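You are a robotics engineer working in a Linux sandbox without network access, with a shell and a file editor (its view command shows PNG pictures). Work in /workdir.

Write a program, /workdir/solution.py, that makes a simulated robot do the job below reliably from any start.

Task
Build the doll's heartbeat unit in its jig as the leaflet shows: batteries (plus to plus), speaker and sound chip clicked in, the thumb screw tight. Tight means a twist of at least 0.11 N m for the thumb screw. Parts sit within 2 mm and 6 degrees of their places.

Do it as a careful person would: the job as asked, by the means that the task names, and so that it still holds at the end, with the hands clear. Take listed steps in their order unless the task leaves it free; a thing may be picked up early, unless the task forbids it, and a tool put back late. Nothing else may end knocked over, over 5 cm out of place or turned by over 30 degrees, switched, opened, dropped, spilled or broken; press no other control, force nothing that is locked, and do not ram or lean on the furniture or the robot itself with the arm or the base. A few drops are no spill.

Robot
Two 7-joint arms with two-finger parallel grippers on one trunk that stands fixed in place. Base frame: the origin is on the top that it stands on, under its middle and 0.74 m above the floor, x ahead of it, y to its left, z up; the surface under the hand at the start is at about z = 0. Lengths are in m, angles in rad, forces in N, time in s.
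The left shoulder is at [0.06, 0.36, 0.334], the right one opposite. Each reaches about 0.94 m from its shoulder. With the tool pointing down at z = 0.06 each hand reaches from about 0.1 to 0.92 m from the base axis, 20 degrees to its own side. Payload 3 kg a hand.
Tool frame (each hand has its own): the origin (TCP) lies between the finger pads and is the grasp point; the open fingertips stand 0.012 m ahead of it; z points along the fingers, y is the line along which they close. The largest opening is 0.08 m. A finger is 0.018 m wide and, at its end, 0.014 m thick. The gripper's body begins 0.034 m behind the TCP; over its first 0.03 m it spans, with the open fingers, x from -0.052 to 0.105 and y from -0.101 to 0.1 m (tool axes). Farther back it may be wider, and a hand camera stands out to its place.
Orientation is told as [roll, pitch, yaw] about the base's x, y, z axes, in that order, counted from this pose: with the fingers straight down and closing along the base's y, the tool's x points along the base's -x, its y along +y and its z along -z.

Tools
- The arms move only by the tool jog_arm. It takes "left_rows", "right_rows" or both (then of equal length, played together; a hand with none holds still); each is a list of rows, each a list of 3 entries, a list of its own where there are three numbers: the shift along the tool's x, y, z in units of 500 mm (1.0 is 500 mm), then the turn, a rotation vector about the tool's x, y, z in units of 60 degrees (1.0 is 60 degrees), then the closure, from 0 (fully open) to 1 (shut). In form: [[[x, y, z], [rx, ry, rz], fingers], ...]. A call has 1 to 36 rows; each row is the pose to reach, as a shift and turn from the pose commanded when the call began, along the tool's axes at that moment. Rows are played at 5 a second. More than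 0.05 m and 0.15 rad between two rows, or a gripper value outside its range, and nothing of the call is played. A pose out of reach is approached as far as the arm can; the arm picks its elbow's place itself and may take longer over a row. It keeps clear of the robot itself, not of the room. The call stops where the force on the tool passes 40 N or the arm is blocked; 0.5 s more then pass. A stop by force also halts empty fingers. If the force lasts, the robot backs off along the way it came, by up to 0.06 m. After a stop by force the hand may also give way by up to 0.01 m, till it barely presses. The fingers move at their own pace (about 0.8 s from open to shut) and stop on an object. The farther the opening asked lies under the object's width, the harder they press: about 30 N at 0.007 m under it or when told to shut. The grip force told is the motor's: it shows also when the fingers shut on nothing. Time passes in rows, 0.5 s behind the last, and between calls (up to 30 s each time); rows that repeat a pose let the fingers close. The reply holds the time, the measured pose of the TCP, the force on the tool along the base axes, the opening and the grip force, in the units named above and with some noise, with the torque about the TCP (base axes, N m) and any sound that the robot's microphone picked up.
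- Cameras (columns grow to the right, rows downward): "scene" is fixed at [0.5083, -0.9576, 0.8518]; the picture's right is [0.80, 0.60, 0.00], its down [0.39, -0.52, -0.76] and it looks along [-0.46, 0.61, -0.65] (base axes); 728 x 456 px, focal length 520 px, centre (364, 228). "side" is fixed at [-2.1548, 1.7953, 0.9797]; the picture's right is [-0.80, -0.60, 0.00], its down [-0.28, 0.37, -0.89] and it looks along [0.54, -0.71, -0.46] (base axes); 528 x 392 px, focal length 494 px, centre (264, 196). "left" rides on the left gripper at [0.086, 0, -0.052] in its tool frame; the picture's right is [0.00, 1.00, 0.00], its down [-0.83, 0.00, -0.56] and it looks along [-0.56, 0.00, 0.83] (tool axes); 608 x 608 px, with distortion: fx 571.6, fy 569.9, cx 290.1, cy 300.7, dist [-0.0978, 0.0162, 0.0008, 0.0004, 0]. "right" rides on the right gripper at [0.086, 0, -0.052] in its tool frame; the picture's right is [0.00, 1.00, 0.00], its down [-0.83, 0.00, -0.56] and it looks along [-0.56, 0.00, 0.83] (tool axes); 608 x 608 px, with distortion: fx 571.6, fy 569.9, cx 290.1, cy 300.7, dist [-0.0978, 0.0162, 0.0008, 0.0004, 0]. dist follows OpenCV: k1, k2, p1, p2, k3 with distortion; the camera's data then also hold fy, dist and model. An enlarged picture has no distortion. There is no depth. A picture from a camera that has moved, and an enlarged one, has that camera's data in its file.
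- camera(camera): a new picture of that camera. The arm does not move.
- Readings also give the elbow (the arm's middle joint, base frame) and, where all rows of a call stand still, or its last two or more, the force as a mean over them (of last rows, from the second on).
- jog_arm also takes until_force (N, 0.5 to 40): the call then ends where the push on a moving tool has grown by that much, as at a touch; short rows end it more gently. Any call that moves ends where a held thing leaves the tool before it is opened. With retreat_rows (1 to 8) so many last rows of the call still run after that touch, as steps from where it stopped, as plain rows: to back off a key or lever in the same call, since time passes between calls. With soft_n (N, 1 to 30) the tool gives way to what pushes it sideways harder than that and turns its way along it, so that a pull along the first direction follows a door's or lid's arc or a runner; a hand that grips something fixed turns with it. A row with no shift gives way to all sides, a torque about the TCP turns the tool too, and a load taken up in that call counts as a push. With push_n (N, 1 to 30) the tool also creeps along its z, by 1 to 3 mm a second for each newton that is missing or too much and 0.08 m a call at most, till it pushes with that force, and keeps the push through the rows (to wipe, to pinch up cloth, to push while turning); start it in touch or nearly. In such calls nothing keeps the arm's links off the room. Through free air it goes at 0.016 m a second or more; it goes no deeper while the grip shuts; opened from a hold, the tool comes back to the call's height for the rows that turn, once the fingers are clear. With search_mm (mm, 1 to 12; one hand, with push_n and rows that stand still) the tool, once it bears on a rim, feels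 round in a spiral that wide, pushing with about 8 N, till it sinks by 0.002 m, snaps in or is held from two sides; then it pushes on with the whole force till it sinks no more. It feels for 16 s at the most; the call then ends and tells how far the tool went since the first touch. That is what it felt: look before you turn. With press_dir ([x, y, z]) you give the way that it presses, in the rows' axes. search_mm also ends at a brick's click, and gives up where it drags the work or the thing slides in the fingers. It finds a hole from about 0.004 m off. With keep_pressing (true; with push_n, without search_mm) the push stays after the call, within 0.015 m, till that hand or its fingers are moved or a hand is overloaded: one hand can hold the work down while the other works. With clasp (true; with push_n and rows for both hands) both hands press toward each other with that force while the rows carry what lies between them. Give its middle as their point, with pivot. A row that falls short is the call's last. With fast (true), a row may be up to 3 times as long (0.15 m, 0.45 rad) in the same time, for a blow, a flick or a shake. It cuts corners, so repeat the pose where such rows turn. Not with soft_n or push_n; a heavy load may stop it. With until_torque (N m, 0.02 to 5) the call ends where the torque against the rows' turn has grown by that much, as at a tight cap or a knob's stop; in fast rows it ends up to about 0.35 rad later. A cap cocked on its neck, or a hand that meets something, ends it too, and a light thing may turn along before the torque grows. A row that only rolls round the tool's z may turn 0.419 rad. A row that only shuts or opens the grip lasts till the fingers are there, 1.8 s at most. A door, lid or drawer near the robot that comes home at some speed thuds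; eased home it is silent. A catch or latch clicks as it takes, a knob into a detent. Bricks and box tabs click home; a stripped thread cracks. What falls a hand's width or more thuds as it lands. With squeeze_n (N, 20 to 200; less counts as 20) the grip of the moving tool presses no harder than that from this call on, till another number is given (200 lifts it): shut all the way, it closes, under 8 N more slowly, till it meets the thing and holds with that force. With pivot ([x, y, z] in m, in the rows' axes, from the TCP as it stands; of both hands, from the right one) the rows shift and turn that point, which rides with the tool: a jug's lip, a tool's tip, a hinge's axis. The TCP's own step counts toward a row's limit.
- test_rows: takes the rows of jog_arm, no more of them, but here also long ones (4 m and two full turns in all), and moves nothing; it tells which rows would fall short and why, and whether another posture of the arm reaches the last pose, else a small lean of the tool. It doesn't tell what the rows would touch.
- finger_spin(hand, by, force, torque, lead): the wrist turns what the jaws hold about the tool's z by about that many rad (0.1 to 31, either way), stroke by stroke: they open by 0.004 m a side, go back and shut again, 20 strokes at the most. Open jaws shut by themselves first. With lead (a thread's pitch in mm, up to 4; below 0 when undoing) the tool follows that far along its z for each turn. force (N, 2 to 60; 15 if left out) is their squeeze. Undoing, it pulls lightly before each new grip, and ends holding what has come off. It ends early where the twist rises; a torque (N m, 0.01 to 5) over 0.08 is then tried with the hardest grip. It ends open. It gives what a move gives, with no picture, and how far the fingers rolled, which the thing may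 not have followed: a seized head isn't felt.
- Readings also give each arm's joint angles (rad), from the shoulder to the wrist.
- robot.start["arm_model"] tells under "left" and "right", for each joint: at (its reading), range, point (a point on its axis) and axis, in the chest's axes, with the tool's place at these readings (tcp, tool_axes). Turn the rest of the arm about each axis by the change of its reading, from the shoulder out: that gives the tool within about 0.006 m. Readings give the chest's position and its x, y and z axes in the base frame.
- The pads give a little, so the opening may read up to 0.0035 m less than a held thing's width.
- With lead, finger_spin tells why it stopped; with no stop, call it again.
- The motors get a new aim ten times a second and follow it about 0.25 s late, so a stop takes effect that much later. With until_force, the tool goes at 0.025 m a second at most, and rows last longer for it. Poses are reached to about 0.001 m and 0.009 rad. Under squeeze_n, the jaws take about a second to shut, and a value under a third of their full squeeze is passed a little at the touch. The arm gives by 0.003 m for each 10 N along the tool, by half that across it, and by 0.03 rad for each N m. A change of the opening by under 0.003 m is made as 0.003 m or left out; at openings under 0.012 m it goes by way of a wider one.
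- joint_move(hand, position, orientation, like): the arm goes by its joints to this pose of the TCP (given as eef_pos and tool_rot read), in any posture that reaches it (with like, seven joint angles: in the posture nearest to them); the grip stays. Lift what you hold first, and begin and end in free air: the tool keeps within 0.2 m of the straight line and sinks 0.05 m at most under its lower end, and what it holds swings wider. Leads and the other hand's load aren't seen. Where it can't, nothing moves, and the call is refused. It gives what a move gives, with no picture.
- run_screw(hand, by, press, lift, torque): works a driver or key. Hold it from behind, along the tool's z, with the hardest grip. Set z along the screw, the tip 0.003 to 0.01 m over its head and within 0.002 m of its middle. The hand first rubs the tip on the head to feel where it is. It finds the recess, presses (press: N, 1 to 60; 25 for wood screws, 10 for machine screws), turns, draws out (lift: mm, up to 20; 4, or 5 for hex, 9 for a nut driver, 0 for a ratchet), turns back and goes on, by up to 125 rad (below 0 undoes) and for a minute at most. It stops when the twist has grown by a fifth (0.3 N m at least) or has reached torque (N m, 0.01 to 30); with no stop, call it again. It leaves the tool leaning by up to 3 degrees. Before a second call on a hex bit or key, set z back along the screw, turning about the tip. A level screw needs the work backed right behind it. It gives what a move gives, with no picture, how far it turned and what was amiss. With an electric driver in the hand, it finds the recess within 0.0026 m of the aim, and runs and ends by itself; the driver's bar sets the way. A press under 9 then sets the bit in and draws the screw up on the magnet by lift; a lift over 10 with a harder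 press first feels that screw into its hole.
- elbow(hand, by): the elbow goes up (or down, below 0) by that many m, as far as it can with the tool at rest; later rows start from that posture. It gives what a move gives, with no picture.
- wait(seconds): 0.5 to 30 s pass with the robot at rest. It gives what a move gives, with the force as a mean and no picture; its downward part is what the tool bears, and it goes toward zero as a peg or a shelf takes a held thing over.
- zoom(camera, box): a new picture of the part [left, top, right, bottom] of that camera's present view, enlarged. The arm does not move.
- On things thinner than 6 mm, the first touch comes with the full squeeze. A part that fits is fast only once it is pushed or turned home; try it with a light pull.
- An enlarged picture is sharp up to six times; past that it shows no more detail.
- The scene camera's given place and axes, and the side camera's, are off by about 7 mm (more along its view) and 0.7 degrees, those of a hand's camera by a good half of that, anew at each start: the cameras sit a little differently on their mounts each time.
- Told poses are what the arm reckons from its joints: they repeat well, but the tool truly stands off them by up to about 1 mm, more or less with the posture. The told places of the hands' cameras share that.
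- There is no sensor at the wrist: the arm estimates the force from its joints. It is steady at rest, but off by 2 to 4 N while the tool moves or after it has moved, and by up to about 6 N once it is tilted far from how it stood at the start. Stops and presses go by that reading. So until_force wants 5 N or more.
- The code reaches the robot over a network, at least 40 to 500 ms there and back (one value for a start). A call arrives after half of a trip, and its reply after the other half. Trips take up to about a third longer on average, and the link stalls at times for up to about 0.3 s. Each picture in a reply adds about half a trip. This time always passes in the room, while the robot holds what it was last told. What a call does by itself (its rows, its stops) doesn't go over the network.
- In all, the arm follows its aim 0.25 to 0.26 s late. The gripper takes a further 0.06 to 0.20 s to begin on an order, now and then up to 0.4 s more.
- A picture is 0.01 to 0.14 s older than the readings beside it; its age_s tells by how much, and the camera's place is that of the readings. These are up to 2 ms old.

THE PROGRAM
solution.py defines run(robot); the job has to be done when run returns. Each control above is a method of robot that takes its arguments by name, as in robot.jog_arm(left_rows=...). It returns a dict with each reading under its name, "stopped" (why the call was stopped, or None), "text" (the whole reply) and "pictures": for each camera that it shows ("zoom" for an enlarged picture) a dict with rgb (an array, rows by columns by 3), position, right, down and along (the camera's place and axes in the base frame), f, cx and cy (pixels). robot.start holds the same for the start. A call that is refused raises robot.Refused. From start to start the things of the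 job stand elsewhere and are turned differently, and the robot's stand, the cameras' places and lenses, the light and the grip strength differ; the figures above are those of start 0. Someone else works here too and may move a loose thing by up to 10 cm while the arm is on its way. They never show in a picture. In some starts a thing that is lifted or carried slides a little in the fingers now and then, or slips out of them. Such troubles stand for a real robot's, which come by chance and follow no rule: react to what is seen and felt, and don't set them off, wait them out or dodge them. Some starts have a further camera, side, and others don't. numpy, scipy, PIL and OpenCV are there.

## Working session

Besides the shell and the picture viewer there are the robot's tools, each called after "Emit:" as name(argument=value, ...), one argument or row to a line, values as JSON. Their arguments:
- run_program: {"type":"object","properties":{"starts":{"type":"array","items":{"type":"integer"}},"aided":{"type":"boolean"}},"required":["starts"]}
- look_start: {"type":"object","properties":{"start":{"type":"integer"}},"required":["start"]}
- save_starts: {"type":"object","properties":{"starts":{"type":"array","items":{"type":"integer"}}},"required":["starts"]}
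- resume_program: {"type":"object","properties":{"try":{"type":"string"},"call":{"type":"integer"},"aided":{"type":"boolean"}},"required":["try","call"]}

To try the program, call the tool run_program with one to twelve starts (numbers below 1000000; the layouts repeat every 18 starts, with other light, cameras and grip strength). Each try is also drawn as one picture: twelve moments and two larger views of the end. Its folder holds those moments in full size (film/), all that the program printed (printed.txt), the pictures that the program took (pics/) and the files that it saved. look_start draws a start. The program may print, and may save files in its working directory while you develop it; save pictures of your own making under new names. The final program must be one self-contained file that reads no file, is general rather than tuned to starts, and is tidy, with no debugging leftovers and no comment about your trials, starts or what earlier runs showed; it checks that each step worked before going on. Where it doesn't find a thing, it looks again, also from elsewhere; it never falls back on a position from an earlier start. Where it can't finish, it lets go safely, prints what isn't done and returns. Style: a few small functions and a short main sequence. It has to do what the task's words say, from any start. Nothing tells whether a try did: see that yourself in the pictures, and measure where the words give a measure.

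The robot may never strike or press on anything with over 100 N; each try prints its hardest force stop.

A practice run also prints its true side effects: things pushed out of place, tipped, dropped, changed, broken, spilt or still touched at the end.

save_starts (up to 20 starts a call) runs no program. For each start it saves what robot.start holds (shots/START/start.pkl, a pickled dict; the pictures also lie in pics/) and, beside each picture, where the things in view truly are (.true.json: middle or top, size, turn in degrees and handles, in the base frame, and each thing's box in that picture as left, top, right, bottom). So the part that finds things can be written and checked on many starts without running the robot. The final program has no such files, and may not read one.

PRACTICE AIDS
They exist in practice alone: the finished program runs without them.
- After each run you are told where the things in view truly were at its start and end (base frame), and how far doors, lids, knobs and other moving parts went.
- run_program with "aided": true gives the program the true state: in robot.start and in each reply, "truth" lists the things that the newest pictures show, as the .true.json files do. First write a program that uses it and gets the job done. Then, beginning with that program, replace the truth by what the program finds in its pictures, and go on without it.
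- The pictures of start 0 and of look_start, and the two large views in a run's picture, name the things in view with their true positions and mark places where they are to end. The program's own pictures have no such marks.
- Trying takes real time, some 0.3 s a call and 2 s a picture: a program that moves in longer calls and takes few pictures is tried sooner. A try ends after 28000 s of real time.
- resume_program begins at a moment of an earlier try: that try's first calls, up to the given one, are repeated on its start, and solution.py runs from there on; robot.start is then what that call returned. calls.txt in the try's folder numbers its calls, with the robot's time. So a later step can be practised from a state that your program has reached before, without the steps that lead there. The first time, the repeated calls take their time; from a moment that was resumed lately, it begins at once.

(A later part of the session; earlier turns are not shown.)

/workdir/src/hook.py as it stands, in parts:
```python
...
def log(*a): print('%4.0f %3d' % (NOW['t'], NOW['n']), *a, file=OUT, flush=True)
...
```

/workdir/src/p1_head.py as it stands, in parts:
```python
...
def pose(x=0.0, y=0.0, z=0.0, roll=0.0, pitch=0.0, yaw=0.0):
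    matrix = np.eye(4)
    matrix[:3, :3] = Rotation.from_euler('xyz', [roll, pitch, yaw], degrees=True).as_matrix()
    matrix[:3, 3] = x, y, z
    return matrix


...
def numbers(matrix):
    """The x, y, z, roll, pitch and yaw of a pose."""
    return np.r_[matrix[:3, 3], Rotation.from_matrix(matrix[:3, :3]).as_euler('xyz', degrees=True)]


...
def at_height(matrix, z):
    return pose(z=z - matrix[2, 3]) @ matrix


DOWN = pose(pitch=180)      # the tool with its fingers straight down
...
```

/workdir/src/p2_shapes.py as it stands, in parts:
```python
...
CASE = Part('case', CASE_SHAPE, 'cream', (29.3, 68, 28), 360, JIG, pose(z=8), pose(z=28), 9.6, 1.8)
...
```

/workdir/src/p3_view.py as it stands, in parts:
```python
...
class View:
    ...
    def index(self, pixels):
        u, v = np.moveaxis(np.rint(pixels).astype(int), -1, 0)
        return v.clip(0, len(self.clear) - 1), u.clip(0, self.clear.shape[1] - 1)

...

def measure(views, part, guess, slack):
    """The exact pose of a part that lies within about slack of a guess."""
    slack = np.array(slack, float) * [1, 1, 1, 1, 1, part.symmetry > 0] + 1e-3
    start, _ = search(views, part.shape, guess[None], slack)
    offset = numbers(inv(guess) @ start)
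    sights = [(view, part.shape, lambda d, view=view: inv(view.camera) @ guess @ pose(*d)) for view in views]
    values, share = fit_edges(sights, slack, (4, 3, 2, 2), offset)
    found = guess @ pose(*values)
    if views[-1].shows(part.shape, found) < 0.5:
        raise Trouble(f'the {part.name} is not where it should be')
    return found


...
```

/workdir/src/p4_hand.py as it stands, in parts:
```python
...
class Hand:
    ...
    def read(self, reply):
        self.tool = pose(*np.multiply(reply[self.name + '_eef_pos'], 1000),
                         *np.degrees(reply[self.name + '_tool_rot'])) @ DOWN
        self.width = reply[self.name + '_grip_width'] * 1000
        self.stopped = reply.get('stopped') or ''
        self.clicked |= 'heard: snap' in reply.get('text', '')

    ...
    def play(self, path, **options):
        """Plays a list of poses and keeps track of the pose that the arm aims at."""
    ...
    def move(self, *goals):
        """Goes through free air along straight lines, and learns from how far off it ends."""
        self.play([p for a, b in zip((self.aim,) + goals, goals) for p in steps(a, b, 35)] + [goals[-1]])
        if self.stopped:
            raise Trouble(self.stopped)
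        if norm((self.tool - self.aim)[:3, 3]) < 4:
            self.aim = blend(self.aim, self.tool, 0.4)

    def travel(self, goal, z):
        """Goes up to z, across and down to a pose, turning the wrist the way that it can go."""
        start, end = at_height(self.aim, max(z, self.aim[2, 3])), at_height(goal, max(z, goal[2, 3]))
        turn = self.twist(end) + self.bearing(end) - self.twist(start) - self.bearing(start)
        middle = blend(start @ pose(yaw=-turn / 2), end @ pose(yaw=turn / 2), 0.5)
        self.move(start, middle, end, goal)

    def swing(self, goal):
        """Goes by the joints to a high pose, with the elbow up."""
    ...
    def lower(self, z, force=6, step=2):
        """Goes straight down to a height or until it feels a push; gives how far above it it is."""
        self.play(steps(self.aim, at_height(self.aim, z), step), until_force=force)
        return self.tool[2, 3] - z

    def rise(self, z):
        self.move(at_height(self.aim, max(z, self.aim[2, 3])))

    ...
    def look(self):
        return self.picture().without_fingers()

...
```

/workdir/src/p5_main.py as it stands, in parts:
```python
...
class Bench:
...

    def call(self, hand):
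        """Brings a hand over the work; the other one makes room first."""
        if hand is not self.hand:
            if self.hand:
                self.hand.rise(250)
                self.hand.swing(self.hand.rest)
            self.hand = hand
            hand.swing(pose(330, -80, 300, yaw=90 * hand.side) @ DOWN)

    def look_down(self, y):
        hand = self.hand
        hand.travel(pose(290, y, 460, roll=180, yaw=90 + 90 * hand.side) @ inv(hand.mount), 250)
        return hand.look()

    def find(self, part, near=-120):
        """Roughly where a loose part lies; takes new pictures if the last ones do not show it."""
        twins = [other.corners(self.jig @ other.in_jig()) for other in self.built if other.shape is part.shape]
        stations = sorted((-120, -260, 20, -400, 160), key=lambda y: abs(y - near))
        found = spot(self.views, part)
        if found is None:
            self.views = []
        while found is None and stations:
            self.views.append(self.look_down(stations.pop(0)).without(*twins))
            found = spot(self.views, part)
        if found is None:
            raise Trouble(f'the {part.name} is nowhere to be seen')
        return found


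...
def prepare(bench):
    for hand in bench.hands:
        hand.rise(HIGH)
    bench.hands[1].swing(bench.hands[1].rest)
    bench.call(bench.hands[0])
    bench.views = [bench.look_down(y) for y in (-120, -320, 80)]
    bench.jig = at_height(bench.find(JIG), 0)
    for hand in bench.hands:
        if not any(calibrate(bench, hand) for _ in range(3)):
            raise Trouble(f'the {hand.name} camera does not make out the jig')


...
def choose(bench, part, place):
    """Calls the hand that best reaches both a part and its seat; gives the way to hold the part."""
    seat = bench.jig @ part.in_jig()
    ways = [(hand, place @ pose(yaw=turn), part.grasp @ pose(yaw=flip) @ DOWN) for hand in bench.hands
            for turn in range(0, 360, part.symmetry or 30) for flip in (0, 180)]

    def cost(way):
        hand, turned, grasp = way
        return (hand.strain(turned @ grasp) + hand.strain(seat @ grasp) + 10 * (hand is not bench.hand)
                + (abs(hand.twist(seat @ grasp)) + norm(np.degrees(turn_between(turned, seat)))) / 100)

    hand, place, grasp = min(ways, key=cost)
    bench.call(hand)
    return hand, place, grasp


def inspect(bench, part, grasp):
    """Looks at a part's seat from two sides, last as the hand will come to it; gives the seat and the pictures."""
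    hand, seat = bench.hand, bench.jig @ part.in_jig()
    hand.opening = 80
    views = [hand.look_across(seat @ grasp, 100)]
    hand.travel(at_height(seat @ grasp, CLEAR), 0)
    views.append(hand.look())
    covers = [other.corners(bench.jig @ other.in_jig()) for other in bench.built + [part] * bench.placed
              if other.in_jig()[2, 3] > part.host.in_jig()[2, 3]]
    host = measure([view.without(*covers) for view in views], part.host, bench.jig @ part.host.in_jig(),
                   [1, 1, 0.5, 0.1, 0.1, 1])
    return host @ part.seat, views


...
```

```bash
cd /workdir; dev/o 019_start39 330 | head -20; dev/o 019_start9 300 | egrep -v 'find|choose' | head -34;  grep -h TROUBLE runs/019_start[12]/out.txt | cut -c1-120
```

```text
019_start39
  16  10 find jig [291.6 -59.8 7. 0. 0. 0.1] 
  26  12 move off [ 0.4 -1.   0.7]
  37  19 calibrate right True [289.8 -60.2 -0.2 0. -0. -0.1]
  62  31 calibrate left True [290.2 -59.9 -0.1 -0. -0. 0.2]
  62  31 find case [354.9 141. -0.8 0. 0. -13.3] (354 141 0-28 y-13 t0)
  62  31 choose ---- case left [354.9 141. -0.8 0. 0. -13.3] [ 0. 0. 28. 0. -0. 180.]
  72  35 measure jig [290.3 -59.9 0.1 -0. -0. 0.2] d[ 0.1 0. 0.2 -0. -0. -0.1] L 0.77 0.73 
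  76  37 measure case [354.4 141.1 0.3 0.2 0. -13.1] d[-0.5 0. 1.1 0.2 0. 0.2] L 0.93 (354 141 0-28 y-13 t0)
  81  40 measure case [354.4 140.8 0.2 -0.2 -0.1 -13. ] d[ 0. -0.3 -0. -0.4 -0.1 0.1] L 0.92 0.82 (354 141 0-28 y-13 t0)
  84  42 lower 0.3 () at [354.7 140.8 28.5 -0.1 -0.1 167.1]  e[0.4 0.2]
  85  43 take w 8.6 [-0.2 0. 0.4 0. 0. 0. ]
  86  44    STOP jog_arm stopped in row 4 (left hand): the held thing left the tool; the commanded pose is now the measured one
  86  44 TROUBLE in move stopped in row 4 (left hand): the held thing left the tool; the commanded pose is now the measured one
  93  48 find case [352.5 137.3 3.9 0. 0. -13.9] (353 136 0-28 y-14 t0)
  93  48 choose ---- case left [352.5 137.3 3.9 0. 0. -13.9] [ 0. 0. 28. 0. -0. 180.]
 104  52 measure jig [290.2 -59.4 -0.5 -0.1 -0. 0.2] d[ 0. 0.5 -0.4 -0.1 -0. -0.1] L 0.76 0.68 
 108  54 measure case [352.7 137.1 0.2 0.2 0.1 -14. ] d[ 0.3 -0.1 -3.8 0.2 0.1 -0.1] L 0.94 (353 136 0-28 y-14 t0)
 113  57 measure case [352.8 136.9 -0.2 -0. -0.2 -14. ] d[ 0.1 -0.2 -0.4 -0.2 -0.3 0. ] L 0.94 0.83 (353 136 0-28 y-14 t0)
 116  59 lower 0.0 () at [353.2 137.2 27.8 -0.1 -0. 166.1]  e[0.7 0.2]
019_start9
  38  19 calibrate right True [ 339.7 -210. -0.3 0.  0. -0.1]
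  63  31 calibrate left True [ 340.3 -209.8 -0.1 -0.  0.  0.1]
  73  35 measure jig [ 340.2 -209.6 0.  0.  0.  0.1] d[-0.2 0.1 0.1 0. 0. 0.1] L 0.76 0.73 
  78  37 measure case [477.3 -9.3 0.3 -0.1 0.1 25.5] d[-0.1 1.2 2.4 -0.1 0.1 1. ] L 0.94 (477 -10 0-28 y25 t0)
  83  40 TROUBLE in measure the case is not where it should be (412 -25 0-28 y25 t0)
  90  43 move off [-0.8  1.6  0.3]
  98  45 move off [0.7 0.8 0.3]
 102  48 measure jig [ 340.3 -209.6 0.2 0.  0.  0.1] d[-0.1 0.1 0.3 0. 0. 0. ] L 0.76 0.68 
 107  50 measure case [411.6 -24.5 0.2 -0. 0. 24.9] d[ 0.4 0.6 -0.6 -0. 0. -0. ] L 0.93 (412 -25 0-28 y25 t0)
 112  53 measure case [411.7 -24.5 0. 0. 0.3 24.9] d[ 0.1 0. -0.2 0.1 0.3 0. ] L 0.93 0.80 (412 -25 0-28 y25 t0)
 115  55 lower 0.2 () at [ 412. -25. 28.2 -0.3 -0.4 -154.7]  e[ 0.1 -0.6]
 117  56 take w 8.8 [0.3 0. 0. 0. 0. 0. ]
 119  58 measure case [ 339.8 -209.8 50.2 0.4 -0.4 -0.1] d[-0.1 0.2 2. 0.7 -0.5 -0.1] L 0.56 (340 -210 50-79 y0 t1)
 119  58 check_hold slid -0.0 w 8.8
 126  60 lower 1.4 () at [ 340.4 -210. 36.1 0.5 -0.3 -179.9]  e[ 0.4 -0.5]
 136  66 TROUBLE in measure the jig is not where it should be 
 142  69 move off [ 0.   1.3 -0.2]
 152  74 measure jig [ 340.2 -209.6 0.2 0.1 -0.  0.1] d[-0.1 0.2 0.2 0.1 -0. -0. ] L 0.49 0.55 
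 157  76 measure case [ 340.6 -210.1 8.4 -0.1 0.1 0.1] d[ 0.8 0.8 1.4 -0.1 0.1 0.1] L 0.94 (340 -210 8-36 y0 t0)
 162  79 measure case [ 340.7 -210.1 8.2 0.  0.3 0.1] d[ 0.1 -0. -0.2 0.1 0.2 0. ] L 0.93 0.78 (340 -210 8-36 y0 t0)
 165  81 lower -0.4 () at [ 340.2 -209.8 35.8 0.2 -0.1 -180. ]  e[-0.7  0.2]
 166  82 take w 8.8 [ 0.2 0. -0.1 0. 0. 0. ]
 168  84 measure case [ 340. -209.3 50.1 0.1 -0.3 0. ] d[-0. -0. 2.3 -0. -0.2 -0.1] L 0.58 (339 -210 49-78 y0 t1)
 168  84 check_hold slid -0.3 w 8.8
 175  86 lower 1.6 () at [ 340. -210.1 35.8 0.  0. -179.9]  e[ 0.1 -0.4]
 184  92 TROUBLE in measure the jig is not where it should be 
 190  95 move off [ 12.7  26.3 -30.8]
 195  97 move off [-11.7 -30.8 -48.1]
 198  99    STOP jog_arm stopped in row 14 (left hand): the force on the tool passed its limit at 59 N (the readings are from after the stop); the commanded pose is now the measured one
 198  99 TROUBLE in move stopped in row 14 (left hand): the force on the tool passed its limit at 59 N (the readings are from after the stop); the commanded pose is now the measured one
 205 102 move off [  3.3  19.5 -30.6]
 210 104 move off [-38.8 -49.6 -50.3]
 214 106 move off [-52.7 -50.4 -41.9]
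 150  69 TROUBLE in measure the case is not where it should be (290 -59 48-80 y0 t4)
 277 125 TROUBLE in put the case does not go into its seat (289 -60 10-40 y0 t2)
 337 155 TROUBLE in measure the jig is not where it should be 
 356 163 TROUBLE in measure the jig is not where it should be 
 376 171 TROUBLE in measure the jig is not where it should be 
 394 179 TROUBLE in measure the jig is not where it should be 
 401 183 TROUBLE in build_in the case would not go in (290 -60 8-36 y0 t0)
 124  57 TROUBLE in measure the jig is not where it should be 
 177  83 TROUBLE in measure the jig is not where it should be 
 197  91 TROUBLE in measure the jig is not where it should be 
 216  99 TROUBLE in measure the jig is not where it should be 
 236 107 TROUBLE in measure the jig is not where it should be 
 253 115 TROUBLE in measure the jig is not where it should be 
 260 119 TROUBLE in build_in the case would not go in (290 -60 8-36 y0 t0)
```

```bash
cd /workdir; dev/o 019_start39 200 | egrep 'STOP|TROUBLE|take|lower|find' | cut -c1-130 | tail -24; dev/o 019_start1 200 | egrep 'STOP|TROUBLE|take|lower|hold|measure case' | cut -c1-150 | head -50
```

```text
  16  10 find jig [291.6 -59.8 7. 0. 0. 0.1] 
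  62  31 find case [354.9 141. -0.8 0. 0. -13.3] (354 141 0-28 y-13 t0)
  84  42 lower 0.3 () at [354.7 140.8 28.5 -0.1 -0.1 167.1]  e[0.4 0.2]
  85  43 take w 8.6 [-0.2 0. 0.4 0. 0. 0. ]
  86  44    STOP jog_arm stopped in row 4 (left hand): the held thing left the tool; the commanded pose is now the measured one
  86  44 TROUBLE in move stopped in row 4 (left hand): the held thing left the tool; the commanded pose is now the measured one
  93  48 find case [352.5 137.3 3.9 0. 0. -13.9] (353 136 0-28 y-14 t0)
 116  59 lower 0.0 () at [353.2 137.2 27.8 -0.1 -0. 166.1]  e[0.7 0.2]
 118  60 take w 8.6 [-0.5 0. 0.1 0. 0. 0. ]
 127  64 lower 5.6 () at [ 291.4 -59.7 39.6 0. -0. -179.8] touch e[ 0.4 -0.2]
 136  68 lower 1.8 () at [ 291. -59.7 36.  0.1 -0. -179.9]  e[ 0.3 -0.4]
 146  74 TROUBLE in measure the jig is not where it should be 
 152  78 find case [290.4 -60. 4.7 0. 0. 0.1] (290 -60 8-36 y0 t0)
 164  82 TROUBLE in measure the jig is not where it should be 
 171  86 find case [290.4 -59.2 8.2 0. 0. 0.1] (290 -60 8-36 y0 t0)
 181  90 TROUBLE in measure the jig is not where it should be 
 188  94 find case [290. -59.5 7.4 0. 0. 0.4] (290 -60 8-36 y0 t0)
 199  98 TROUBLE in measure the jig is not where it should be 
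 205 102 find case [289.8 -59.2 8.7 0. 0. 0.1] (290 -60 8-36 y0 t0)
 216 106 TROUBLE in measure the jig is not where it should be 
 222 110 find case [290. -59.1 9.4 0. 0. 0.1] (290 -60 8-36 y0 t0)
 222 110 TROUBLE in build_in the case would not go in (290 -60 8-36 y0 t0)
  82  37 measure case [325.2 145.6 0.5 0.2 0. 18. ] d[-0.8 -2.6 11. 0.2 0. -0.3] L 0.93 (325 145 0-28 y18 t0)
  87  40 measure case [325.3 145.1 0.1 -0. 0. 18. ] d[ 0. -0.4 -0.3 -0.2 -0. 0. ] L 0.91 0.84 (325 145 0-28 y18 t0)
  91  42 lower 0.4 () at [ 325.3 145.6 28.5 0. -0.1 -161.9]  e[-0.   0.3]
  92  43 take w 8.7 [-0. 0. 0.4 0. 0. 0. ]
  94  45 measure case [289. -60.1 49.3 0. -0.2 -0.4] d[ 0. -0.1 2. 0.2 0. -0.3] L 0.65 (289 -60 49-77 y0 t0)
  94  45 check_hold slid -0.0 w 8.7
 102  47    STOP jog_arm stopped in row 27 (left hand): the force on the tool changed by as much as was asked; the commanded pose now lies on the row'
 102  47 lower 5.7 () at [290. -60.1 40.2 -0.3 -0.4 179.9] touch e[ 0.4 -0.2]
 104  49 measure case [289.3 -60.2 49.8 0. 1.3 -0.4] d[ 0. -0.2 2.2 -0.3 0.9 -0.3] L 0.72 (289 -60 48-79 y0 t2)
 104  49 check_hold slid -0.2 w 8.7
 111  51 lower 4.1 () at [290.3 -60. 38.4 0.1 0.3 179.9] touch e[ 0.6 -0. ]
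 113  53 measure case [290.5 -59.9 52.7 -0.5 0.4 0.5] d[ 0.1 -0. 4.1 -0.4 0.4 0.2] L 0.56 (290 -60 48-80 y0 t4)
 113  53 check_hold slid -2.1 w 8.7
 121  55 lower 6.3 () at [ 290.3 -60.6 38.5 0.1 -0. -179.7] touch e[ 0.  -0.7]
 122  57 measure case [289.5 -60.1 49.1 0.1 0.7 0. ] d[ 0.1 0.1 1.7 0.2 0.7 -0.3] L 0.52 (289 -60 45-77 y0 t4)
 122  57 check_hold slid 0.3 w 8.7
 130  59 lower 6.0 () at [ 288.8 -60.4 38.5 0.1 -0. -179.7] touch e[-0.3 -0.4]
 132  61 measure case [289.7 -60. 50.4 0.1 0.7 -0.4] d[ 0.1 -0. 2.2 -0.1 0.6 -0.2] L 0.55 (289 -60 46-78 y-1 t4)
 132  61 check_hold slid -0.2 w 8.7
 139  63 lower 7.9 () at [290.1 -59.7 40.3 -0.3 0. 179.8] touch e[ 0.4 -0.4]
 140  65 measure case [290.1 -60.2 47.7 0.4 0.8 -0. ] d[ 0. 0.1 -0.1 0.5 0.4 0.2] L 0.51 (290 -60 45-78 y0 t4)
 140  65 check_hold slid 2.1 w 8.7
 148  67 lower 4.1 () at [ 289.8 -60.6 38.6 0.1 -0. -179.7] touch e[0.1 0. ]
 150  69 TROUBLE in measure the case is not where it should be (290 -59 48-80 y0 t4)
 175  79 measure case [288.1 -58.3 11.9 1.7 3.7 1.2] d[-1.7 2. 2.7 1.7 3.7 -1.5] L 0.93 (289 -59 8-44 y1 t4)
 180  82 measure case [288.2 -58.6 11.8 1.3 3.7 1.2] d[ 0. -0.3 -0.1 -0.3 0. 0. ] L 0.92 0.80 (289 -59 8-44 y1 t4)
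 184  84 lower -0.3 () at [ 290.4 -59.2 39.5 -1.4 -3.6 -178.7]  e[0.2 0.2]
 185  85 take w 8.7 [-0.4 0. -0.2 0. 0. 0. ]
 187  87 measure case [289.3 -59.8 50. -0. 0.3 -0.3] d[-0.1 -0.1 1.9 0.2 -0. -0.1] L 0.63 (290 -60 50-78 y0 t0)
 187  87 check_hold slid 0.1 w 8.7
 194  89 lower 5.1 () at [ 290.7 -60.3 39.3 0.  0.2 -179.7] touch e[ 0.1 -0.4]
 196  91 measure case [289.6 -60.5 50.3 -0.2 -0.1 -0.4] d[-0.1 -0.1 1.9 0.1 -0.3 -0.2] L 0.63 (290 -60 50-79 y-1 t0)
 196  91 check_hold slid 0.1 w 8.7
 203  93 lower 5.3 () at [290.6 -60.4 39.6 0.2 -0.1 179.9] touch e[ 0.3 -0.3]
 205  95 measure case [290.9 -60.3 50.6 -0. -0.4 -0.2] d[-0.1 -0.1 1.9 0.2 -0.5 -0.1] L 0.63 (291 -60 50-79 y0 t1)
 205  95 check_hold slid 0.1 w 8.7
 212  97 lower 5.0 () at [ 291.2 -60.5 39.3 0.1 -0.1 -179.6] touch e[ 0.2 -0.8]
 214  99 measure case [289.6 -60.1 50.5 -0. -0.6 0.4] d[ 0. -0.1 2. 0.1 -0.7 0. ] L 0.64 (290 -60 50-79 y0 t1)
 214  99 check_hold slid 0.0 w 8.7
 221 101 lower 5.5 () at [ 290. -60.4 39.8 0. -0.2 -180. ] touch e[ 0.1 -0.4]
 223 103 measure case [290. -59.8 50.1 -0.1 -0. 0. ] d[ 0. -0.2 2.2 -0.1 -0.2 0.1] L 0.62 (290 -60 50-79 y0 t0)
 223 103 check_hold slid -0.2 w 8.7
 231 105 lower 3.9 () at [ 290.9 -60.1 38.1 -0.1 -0.1 -180. ] touch e[ 0.5 -0.8]
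 233 107 measure case [290.1 -59.8 49.4 0.6 -0.2 0.1] d[-0.1 0.1 2. 0.5 -0.1 0. ] L 0.63 (290 -60 49-78 y0 t1)
 233 107 check_hold slid -0.0 w 8.7
 240 109 lower 3.8 () at [ 290.4 -61.2 37.9 0.6 0.1 -180. ] touch e[ 0.2 -0.3]
 242 111 measure case [290.5 -59.4 50.4 -0.7 0.4 0. ] d[ 0. -0.3 2.3 -0.6 0.3 0. ] L 0.61 (290 -59 49-79 y0 t1)
 242 111 check_hold slid -0.3 w 8.7
 250 113 lower 5.9 () at [ 291.8 -59.9 39.7 0.1 -0. -179.6] touch e[ 0.7 -0.8]
 251 115 measure case [289.3 -60.8 49.7 0. -0. 0.5] d[-0. -0.1 1.9 0.1 -0.1 0.1] L 0.63 (289 -61 50-78 y0 t0)
```

View /workdir/runs/019_start9/film.png

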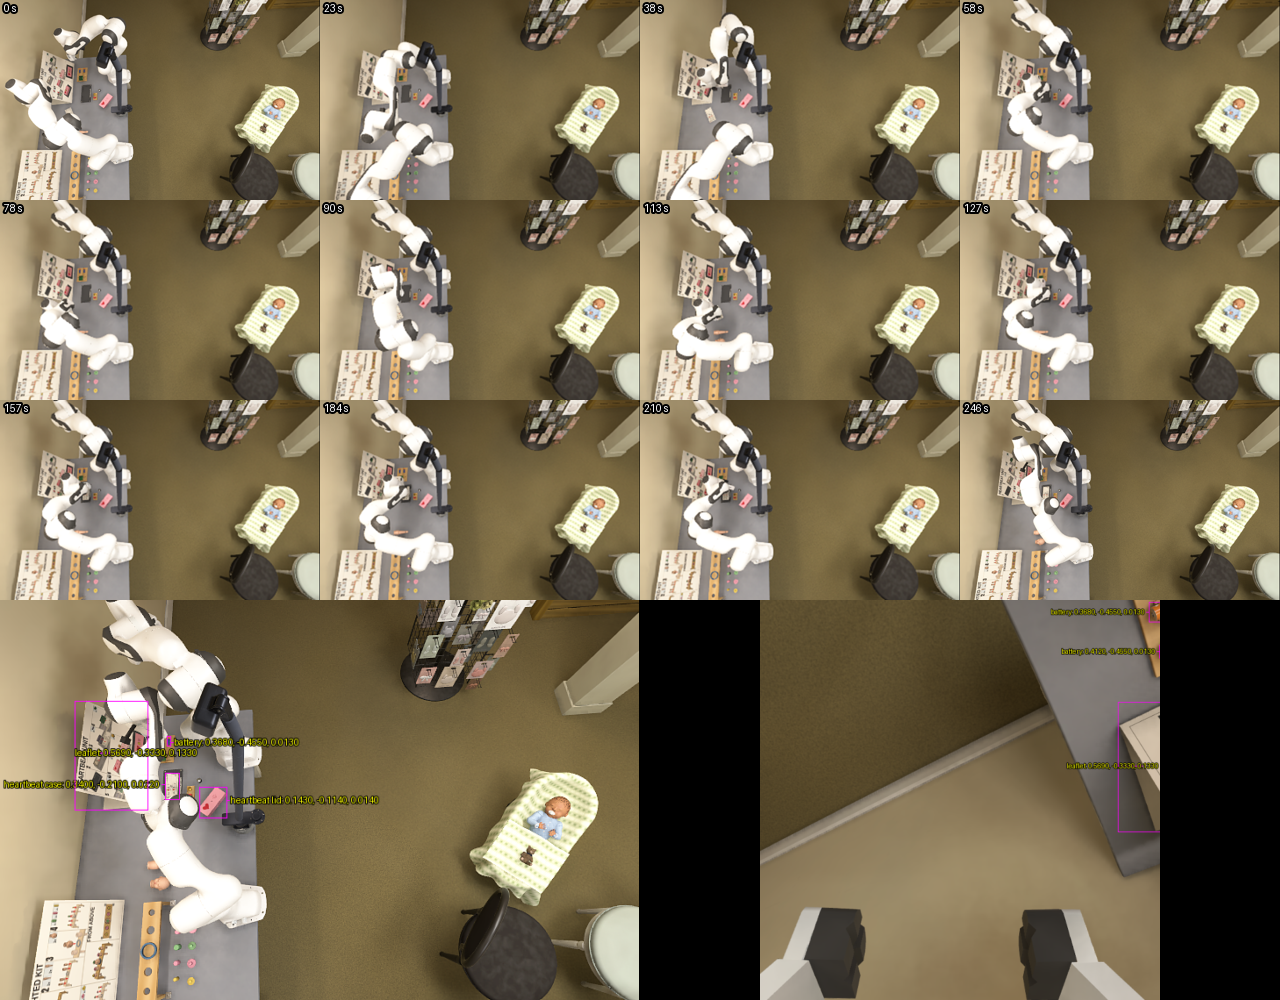

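```bash
cd /workdir; dev/o 019_start1 330 | egrep 'STOP|jig|calib' | head -8; dev/o 019_start1 200 | egrep 'TROUBLE|take|lower|measure case' | cut -c1-150 | sed -n '36,52p'; dev/o 019_start2 200 | egrep 'calib|jig|take|lower|measure case' | head -12; cd src; python show.py 019_start1 33 35 45 103
```

```text
  17  10 find jig [285.4 -58.7 6.2 0. 0. 0.2] 
  40  19 calibrate right True [289.3 -59.1 -0.1 0. 0. 0.1]
  66  31 calibrate left True [290. -59.8 -0.2 0. 0. 0.1]
  77  35 measure jig [289.7 -60. -0.3 -0. 0.1 0.1] d[-0.3 -0.1 -0.1 -0. 0.1 0. ] L 0.77 0.76 
 102  47    STOP jog_arm stopped in row 27 (left hand): the force on the tool changed by as much as was asked; the commanded pose now lies on the row's line, as far along as the tool got
 171  77 measure jig [290. -60. -0.2 -0. 0.1 0.1] d[ 0. -0.2 -0. -0. 0.1 0. ] L 0.45 0.50 
 294 133 measure jig [290. -59.6 0. -0.1 0.1 0.1] d[ 0.1 0.2 0.2 -0.1 0.1 0.1] L 0.43 0.53 
 337 155 TROUBLE in measure the jig is not where it should be 
 251 115 measure case [289.3 -60.8 49.7 0. -0. 0.5] d[-0. -0.1 1.9 0.1 -0.1 0.1] L 0.63 (289 -61 50-78 y0 t0)
 259 117 lower 5.4 () at [ 290.1 -61.9 39.4 0.1 -0.1 -179.6] touch e[ 0.4 -1.1]
 260 119 measure case [290.6 -60.7 50.3 0.1 0.1 0.1] d[-0.1 -0.1 2. 0.2 0.1 0. ] L 0.63 (291 -60 50-78 y0 t0)
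 268 121 lower 5.6 () at [ 291.6 -61.5 39.5 0.1 -0. -180. ] touch e[ 0.5 -0.7]
 270 123 measure case [289.4 -59.6 50.4 0. 0. 0.1] d[-0.1 -0.1 2. 0.2 0. 0.1] L 0.64 (290 -60 50-78 y0 t0)
 277 125 lower 4.8 () at [290.2 -60.2 38.7 0.1 -0.2 180. ] touch e[ 0.6 -1.2]
 277 125 TROUBLE in put the case does not go into its seat (289 -60 10-40 y0 t2)
 299 135 measure case [287.7 -59.4 10. -0.1 4. -0.3] d[-0.8 0.5 -2.2 -0.1 4. -0.3] L 0.93 (289 -59 8-40 y0 t4)
 304 138 measure case [287.8 -59.5 9.9 -0. 3.9 -0.2] d[ 0.1 -0.1 -0.1 0.1 -0.1 0. ] L 0.93 0.83 (289 -59 8-40 y0 t4)
 308 140 lower -0.4 () at [289.6 -59.7 37.4 0. -3.9 179.8]  e[-0.2 -0.3]
 309 141 take w 8.7 [ 0.1 0. -0.2 0. 0. 0. ]
 310 143 measure case [289.5 -59.9 50.6 0.2 0.5 -0.5] d[ 0.1 -0.1 2.3 0.2 0.2 -0.3] L 0.70 (290 -60 50-79 y0 t0)
 318 145 lower 4.1 () at [ 290.5 -59.8 38.1 -0.2 -0.1 -179.7] touch e[ 0.2 -0.4]
 320 147 measure case [290.1 -58.6 50.2 0.7 0.1 0.2] d[ 0. 0.2 2. 0.9 0.2 -0.2] L 0.70 (290 -59 49-79 y0 t1)
 328 149 lower 1.5 () at [ 289.7 -59.9 35.5 0.2 0.1 -179.7] touch e[-0.4 -0.4]
 337 155 TROUBLE in measure the jig is not where it should be 
 356 163 TROUBLE in measure the jig is not where it should be 
  18  10 find jig [286.9 -55.7 9.6 0. 0. -0.2] 
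  41  19 calibrate right True [290. -59.4 0. -0. -0. -0.2]
  68  31 calibrate left True [290.6 -60.3 -0. -0. -0. 0.2]
  78  35 measure jig [290.6 -60.5 0. -0. 0. 0.1] d[ 0. -0.3 0.1 -0. 0. -0. ] L 0.77 0.74 
  83  37 measure case [331.6 182.6 0.3 -0.1 0. 22.7] d[ 0.9 -0.3 -0.3 -0.1 0. 0.3] L 0.93 (331 182 0-28 y22 t0)
  88  40 measure case [331.7 182.3 0.2 -0.2 0.1 22.7] d[ 0. -0.3 -0.2 -0.1 0. -0. ] L 0.92 0.85 (331 182 0-28 y22 t0)
  92  42 lower 0.7 () at [ 332.2 182.8 28.9 0.3 -0.2 -157.5]  e[0.5 0.2]
  93  43 take w 8.7 [-0.5 0. 0.6 0. 0. 0. ]
  96  45 measure case [291.5 -60.6 49.8 0.2 0.2 -0.1] d[ 0. 0. 2.2 0.2 0.1 -0.4] L 0.64 (291 -60 49-78 y0 t0)
 104  47 lower 5.3 () at [ 292.7 -60.9 40.2 0.  0. -179.6] touch e[ 1.2 -0.4]
 106  49 measure case [291.4 -60.7 50.1 -0. -0.4 -0. ] d[ 0.1 -0.1 1.9 -0. -0.5 -0.3] L 0.67 (291 -61 49-78 y0 t1)
 114  51 lower 2.0 () at [ 291.4 -60.5 37.  0.1 -0.3 -179.7]  e[0.2 0. ]
```

View /tmp/a.png

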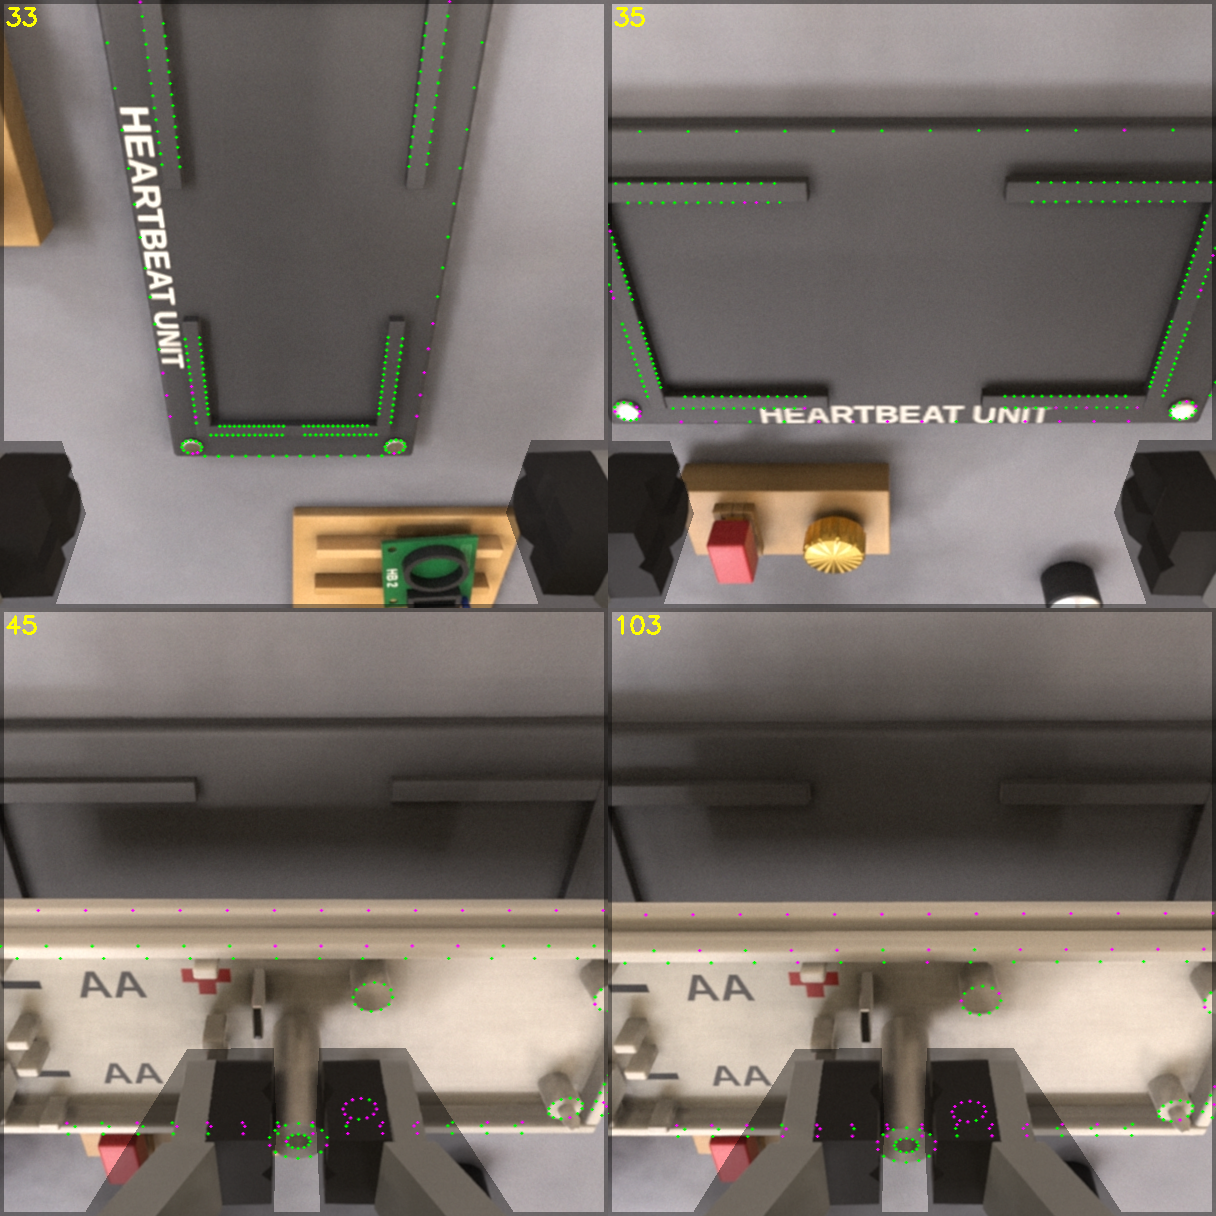

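```bash
cd /workdir/src; python - <<'EOF'
s=open('p5_main.py').read()
a=s.index('    def call('); b=s.index('    def find')
s=s[:a]+'''    def call(self, hand):
        """Brings a hand over the work, in a fresh posture; the other one makes room first."""
        if self.hand:
            self.hand.rise(250)
            if self.hand is not hand:
                self.hand.swing(self.hand.rest)
        self.hand = hand
        hand.swing(pose(330, -80, 300, yaw=90 * hand.side) @ DOWN)

    def look_down(self, y):
        hand = self.hands[0]
        if self.hand is not hand or hand.aim[2, 3] < 250:
            self.call(hand)
        hand.swing(pose(290, y, 460, roll=180, yaw=180) @ inv(hand.mount))
        return hand.look()

'''+s[b:]
s=s.replace("    bench.call(bench.hands[0])\n","")
s=s.replace('''    hand, place, grasp = min(ways, key=cost)
    bench.call(hand)
''','''    hand, place, grasp = min(ways, key=cost)
    if hand is not bench.hand or hand.aim[2, 3] > 250:
        bench.call(hand)
''')
s=s.replace("[1, 1, 0.5, 0.1, 0.1, 1])","[1, 1, 0.5, 0.1, 0.1, 1], 0.35)")
open('p5_main.py','w').write(s)
s=open('p3_view.py').read()
s=s.replace("def measure(views, part, guess, slack):","def measure(views, part, guess, slack, least=0.5):")
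s=s.replace("found) < 0.5","found) < least")
open('p3_view.py','w').write(s)
EOF
cat > e2.py <<'EOF'

_put=put; RS=np.random.default_rng(int(time.time()*1e3)%1000)
def put(hand, part, held, seat):
    if 'battery' in part.name: return _put(hand,part,held,seat)
    for k in range(7):
        a=RS.uniform(0,6.28); r=RS.uniform(.8,1.6) if k<6 else 0; dx,dy=r*np.cos(a),r*np.sin(a)
        over = at_height(pose(dx, dy) @ seat, 50) @ inv(held)
        hand.travel(over, over[2, 3])
        view=hand.look(); seen=measure([view], part, view.tool @ held @ pose(z=-2), [0.1, 0.1, 3, 0.3, 2, 0.3],0)
        tilt=numbers(inv(view.tool@held)@seen)[3:]; held=pose(z=(inv(view.tool) @ seen - held)[2, 3]) @ held
        hand.move(pose(z=-4) @ over); z=(seat @ inv(held))[2, 3]
        g0=hand.lower(z-1.5,step=1.5)-1.5; t0=NOW['t']; txt=''; g=g0
        if g0>part.entered:
            if k%2==0:
                r=hand.robot.jog_arm(**{hand.name+'_rows':[[[0,0,0],[0,0,0],1]]*2},push_n=8,search_mm=2); hand.read(r); hand.aim=hand.tool.copy()
                txt=str(r['stopped'])[:200]+' | '+r['text'][-260:].replace('\n',' ')*(part is CASE and k==0)
                g=hand.tool[2,3]-z
            else:
                c=pose(z=-2)@hand.aim; top=hand.aim
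                hand.play([pose(rr*np.cos(t),rr*np.sin(t))@c@pose(yaw=.6*np.sin(1.7*t)) for rr,t in zip(np.linspace(.5,2.2,32),np.arange(32)*.8)]+[c,c])
                g=hand.lower(z-1.5,step=1.5)-1.5
        log('EXP',part.name,'AB'[k%2],'d %.1f %.1f gap %.1f -> %.1f'%(dx,dy,g0,g),'OK' if g<part.entered else 'FAIL','tilt',tilt,'%.0fs'%(NOW['t']-t0),txt)
    if g>part.entered: _put(hand,part,held,seat)
EOF
./build hook.py e2.py
```

```text
839 ../solution.py
```

Emit:
run_program(
  starts=[39,1,2,9],
  aided=true,
)

```text
start 39: the program ran to its end; ended at 834 s after 374 calls; force stops 2, the hardest at 92 N; side effects: none; picture: runs/020_start39/film.png
truly, at the start (base frame, m): heartbeat case middle [0.354, 0.141, 0.014], turned -103.0 degrees; circuit board middle [0.326, -0.217, 0.018], turned -88.0 degrees; heartbeat lid middle [0.236, 0.155, 0.014], turned -77.0 degrees; battery middle [0.318, -0.305, 0.013], turned -90.0 degrees; battery middle [0.362, -0.305, 0.013], turned -90.0 degrees; speaker middle [0.222, -0.195, 0.007], turned -107.0 degrees; sound chip middle [0.2, -0.004, 0.019], turned -90.0 degrees; thumb screw middle [0.2, -0.037, 0.015], turned -90.0 degrees; leaflet middle [0.554, 0.0, 0.133], turned -86.0 degrees; hollow doll leg middle [0.309, 0.312, 0.016], turned -90.0 degrees; hollow doll head middle [0.31, 0.395, 0.031], turned -90.0 degrees
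truly, at the end (base frame, m): heartbeat case middle [0.29, -0.06, 0.022], turned -90.0 degrees; circuit board middle [0.29, -0.093, 0.022], turned -89.0 degrees; heartbeat lid middle [0.236, 0.155, 0.014], turned -77.0 degrees; battery middle [0.303, -0.026, 0.019], turned -90.0 degrees; battery middle [0.278, -0.026, 0.019], turned -90.0 degrees; speaker middle [0.292, -0.083, 0.028], turned -105.0 degrees; sound chip middle [0.293, -0.108, 0.028], turned -89.0 degrees; thumb screw middle [0.2, -0.037, 0.015], turned -90.0 degrees; leaflet middle [0.603, -0.009, 0.133], turned -90.0 degrees; hollow doll leg middle [0.309, 0.312, 0.016], turned -90.0 degrees; hollow doll head middle [0.31, 0.395, 0.031], turned -90.0 degrees
Stopped, as it found no way there; nothing moved. Not built in: lid, thumb screw

start 1: the program ran to its end; ended at 1156 s after 508 calls; force stops 1, the hardest at 41 N; side effects: none; picture: runs/020_start1/film.png
truly, at the start (base frame, m): heartbeat case middle [0.325, 0.145, 0.014], turned -72.0 degrees; circuit board middle [0.35, -0.218, 0.018], turned -84.0 degrees; heartbeat lid middle [0.198, 0.12, 0.014], turned -115.0 degrees; battery middle [0.318, -0.305, 0.013], turned -90.0 degrees; battery middle [0.362, -0.305, 0.013], turned -90.0 degrees; speaker middle [0.148, -0.127, 0.007], turned -108.0 degrees; leaflet middle [0.558, -0.046, 0.133], turned -95.0 degrees; hollow doll leg middle [0.309, 0.312, 0.016], turned -90.0 degrees; hollow doll head middle [0.31, 0.395, 0.031], turned -90.0 degrees
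truly, at the end (base frame, m): heartbeat case middle [0.29, -0.06, 0.022], turned -90.0 degrees; circuit board middle [0.293, -0.092, 0.022], turned -81.0 degrees; heartbeat lid middle [0.198, 0.12, 0.014], turned -115.0 degrees; battery middle [0.302, -0.027, 0.019], turned -90.0 degrees; battery middle [0.277, -0.027, 0.019], turned -90.0 degrees; speaker middle [0.294, -0.082, 0.029], turned -103.0 degrees; sound chip middle [0.298, -0.107, 0.028], turned -81.0 degrees; thumb screw middle [0.2, -0.037, 0.015], turned -90.0 degrees; leaflet middle [0.569, 0.66, 0.133], turned -90.0 degrees; leaflet middle [0.558, -0.046, 0.133], turned -95.0 degrees; hollow doll arm middle [0.31, 0.915, 0.016], turned -90.0 degrees; hollow doll head middle [0.31, 0.395, 0.031], turned -90.0 degrees
Stopped, as the speaker would not go in. Not built in: speaker, lid, thumb screw

start 2: the program ran to its end; ended at 1018 s after 433 calls; force stops 0; side effects: none; picture: runs/020_start2/film.png
truly, at the start (base frame, m): heartbeat case middle [0.331, 0.182, 0.014], turned -68.0 degrees; circuit board middle [0.34, -0.22, 0.018], turned -90.0 degrees; heartbeat lid middle [0.108, 0.061, 0.014], turned -97.0 degrees; battery middle [0.318, -0.305, 0.013], turned -90.0 degrees; battery middle [0.362, -0.305, 0.013], turned -90.0 degrees; speaker middle [0.148, -0.112, 0.007], turned -87.0 degrees; leaflet middle [0.559, -0.009, 0.133], turned -87.0 degrees; hollow doll leg middle [0.309, 0.312, 0.016], turned -90.0 degrees
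truly, at the end (base frame, m): heartbeat case middle [0.29, -0.06, 0.022], turned -90.0 degrees; circuit board middle [0.29, -0.094, 0.022], turned -90.0 degrees; heartbeat lid middle [0.291, -0.06, 0.026], turned -90.0 degrees; battery middle [0.278, -0.026, 0.019], turned -90.0 degrees; battery middle [0.303, -0.026, 0.019], turned -90.0 degrees; speaker middle [0.292, -0.085, 0.028], turned -88.0 degrees; sound chip middle [0.292, -0.11, 0.028], turned -90.0 degrees; thumb screw middle [0.2, -0.037, 0.015], turned -90.0 degrees; leaflet middle [0.569, 0.66, 0.133], turned -90.0 degrees; leaflet middle [0.559, -0.009, 0.133], turned -87.0 degrees; hollow doll head middle [0.31, 0.395, 0.031], turned -90.0 degrees
Stopped, as the lid would not go in. Not built in: lid, thumb screw

start 9: the program ran to its end; ended at 838 s after 359 calls; force stops 3, the hardest at 149 N; side effects: none; picture: runs/020_start9/film.png
truly, at the start (base frame, m): heartbeat case middle [0.477, -0.01, 0.014], turned -65.0 degrees; circuit board middle [0.395, -0.372, 0.018], turned -89.0 degrees; heartbeat lid middle [0.143, -0.114, 0.014], turned -128.0 degrees; battery middle [0.368, -0.455, 0.013], turned -90.0 degrees; battery middle [0.412, -0.455, 0.013], turned -90.0 degrees; leaflet middle [0.569, -0.333, 0.133], turned -89.0 degrees; hollow doll leg middle [0.359, 0.162, 0.016], turned -90.0 degrees
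truly, at the end (base frame, m): heartbeat case middle [0.34, -0.21, 0.022], turned -90.0 degrees; circuit board middle [0.395, -0.372, 0.018], turned -89.0 degrees; heartbeat lid middle [0.143, -0.114, 0.014], turned -128.0 degrees; battery middle [0.365, -0.42, 0.013], turned -81.0 degrees; battery middle [0.352, -0.177, 0.019], turned -90.0 degrees; speaker middle [0.211, -0.231, 0.007], turned -67.0 degrees; sound chip middle [0.25, -0.154, 0.019], turned -90.0 degrees; thumb screw middle [0.25, -0.187, 0.015], turned -90.0 degrees; leaflet middle [0.569, -0.333, 0.133], turned -89.0 degrees
Stopped, as the second battery would not go in. Not built in: second battery, board, sound chip, speaker, lid, thumb screw
```

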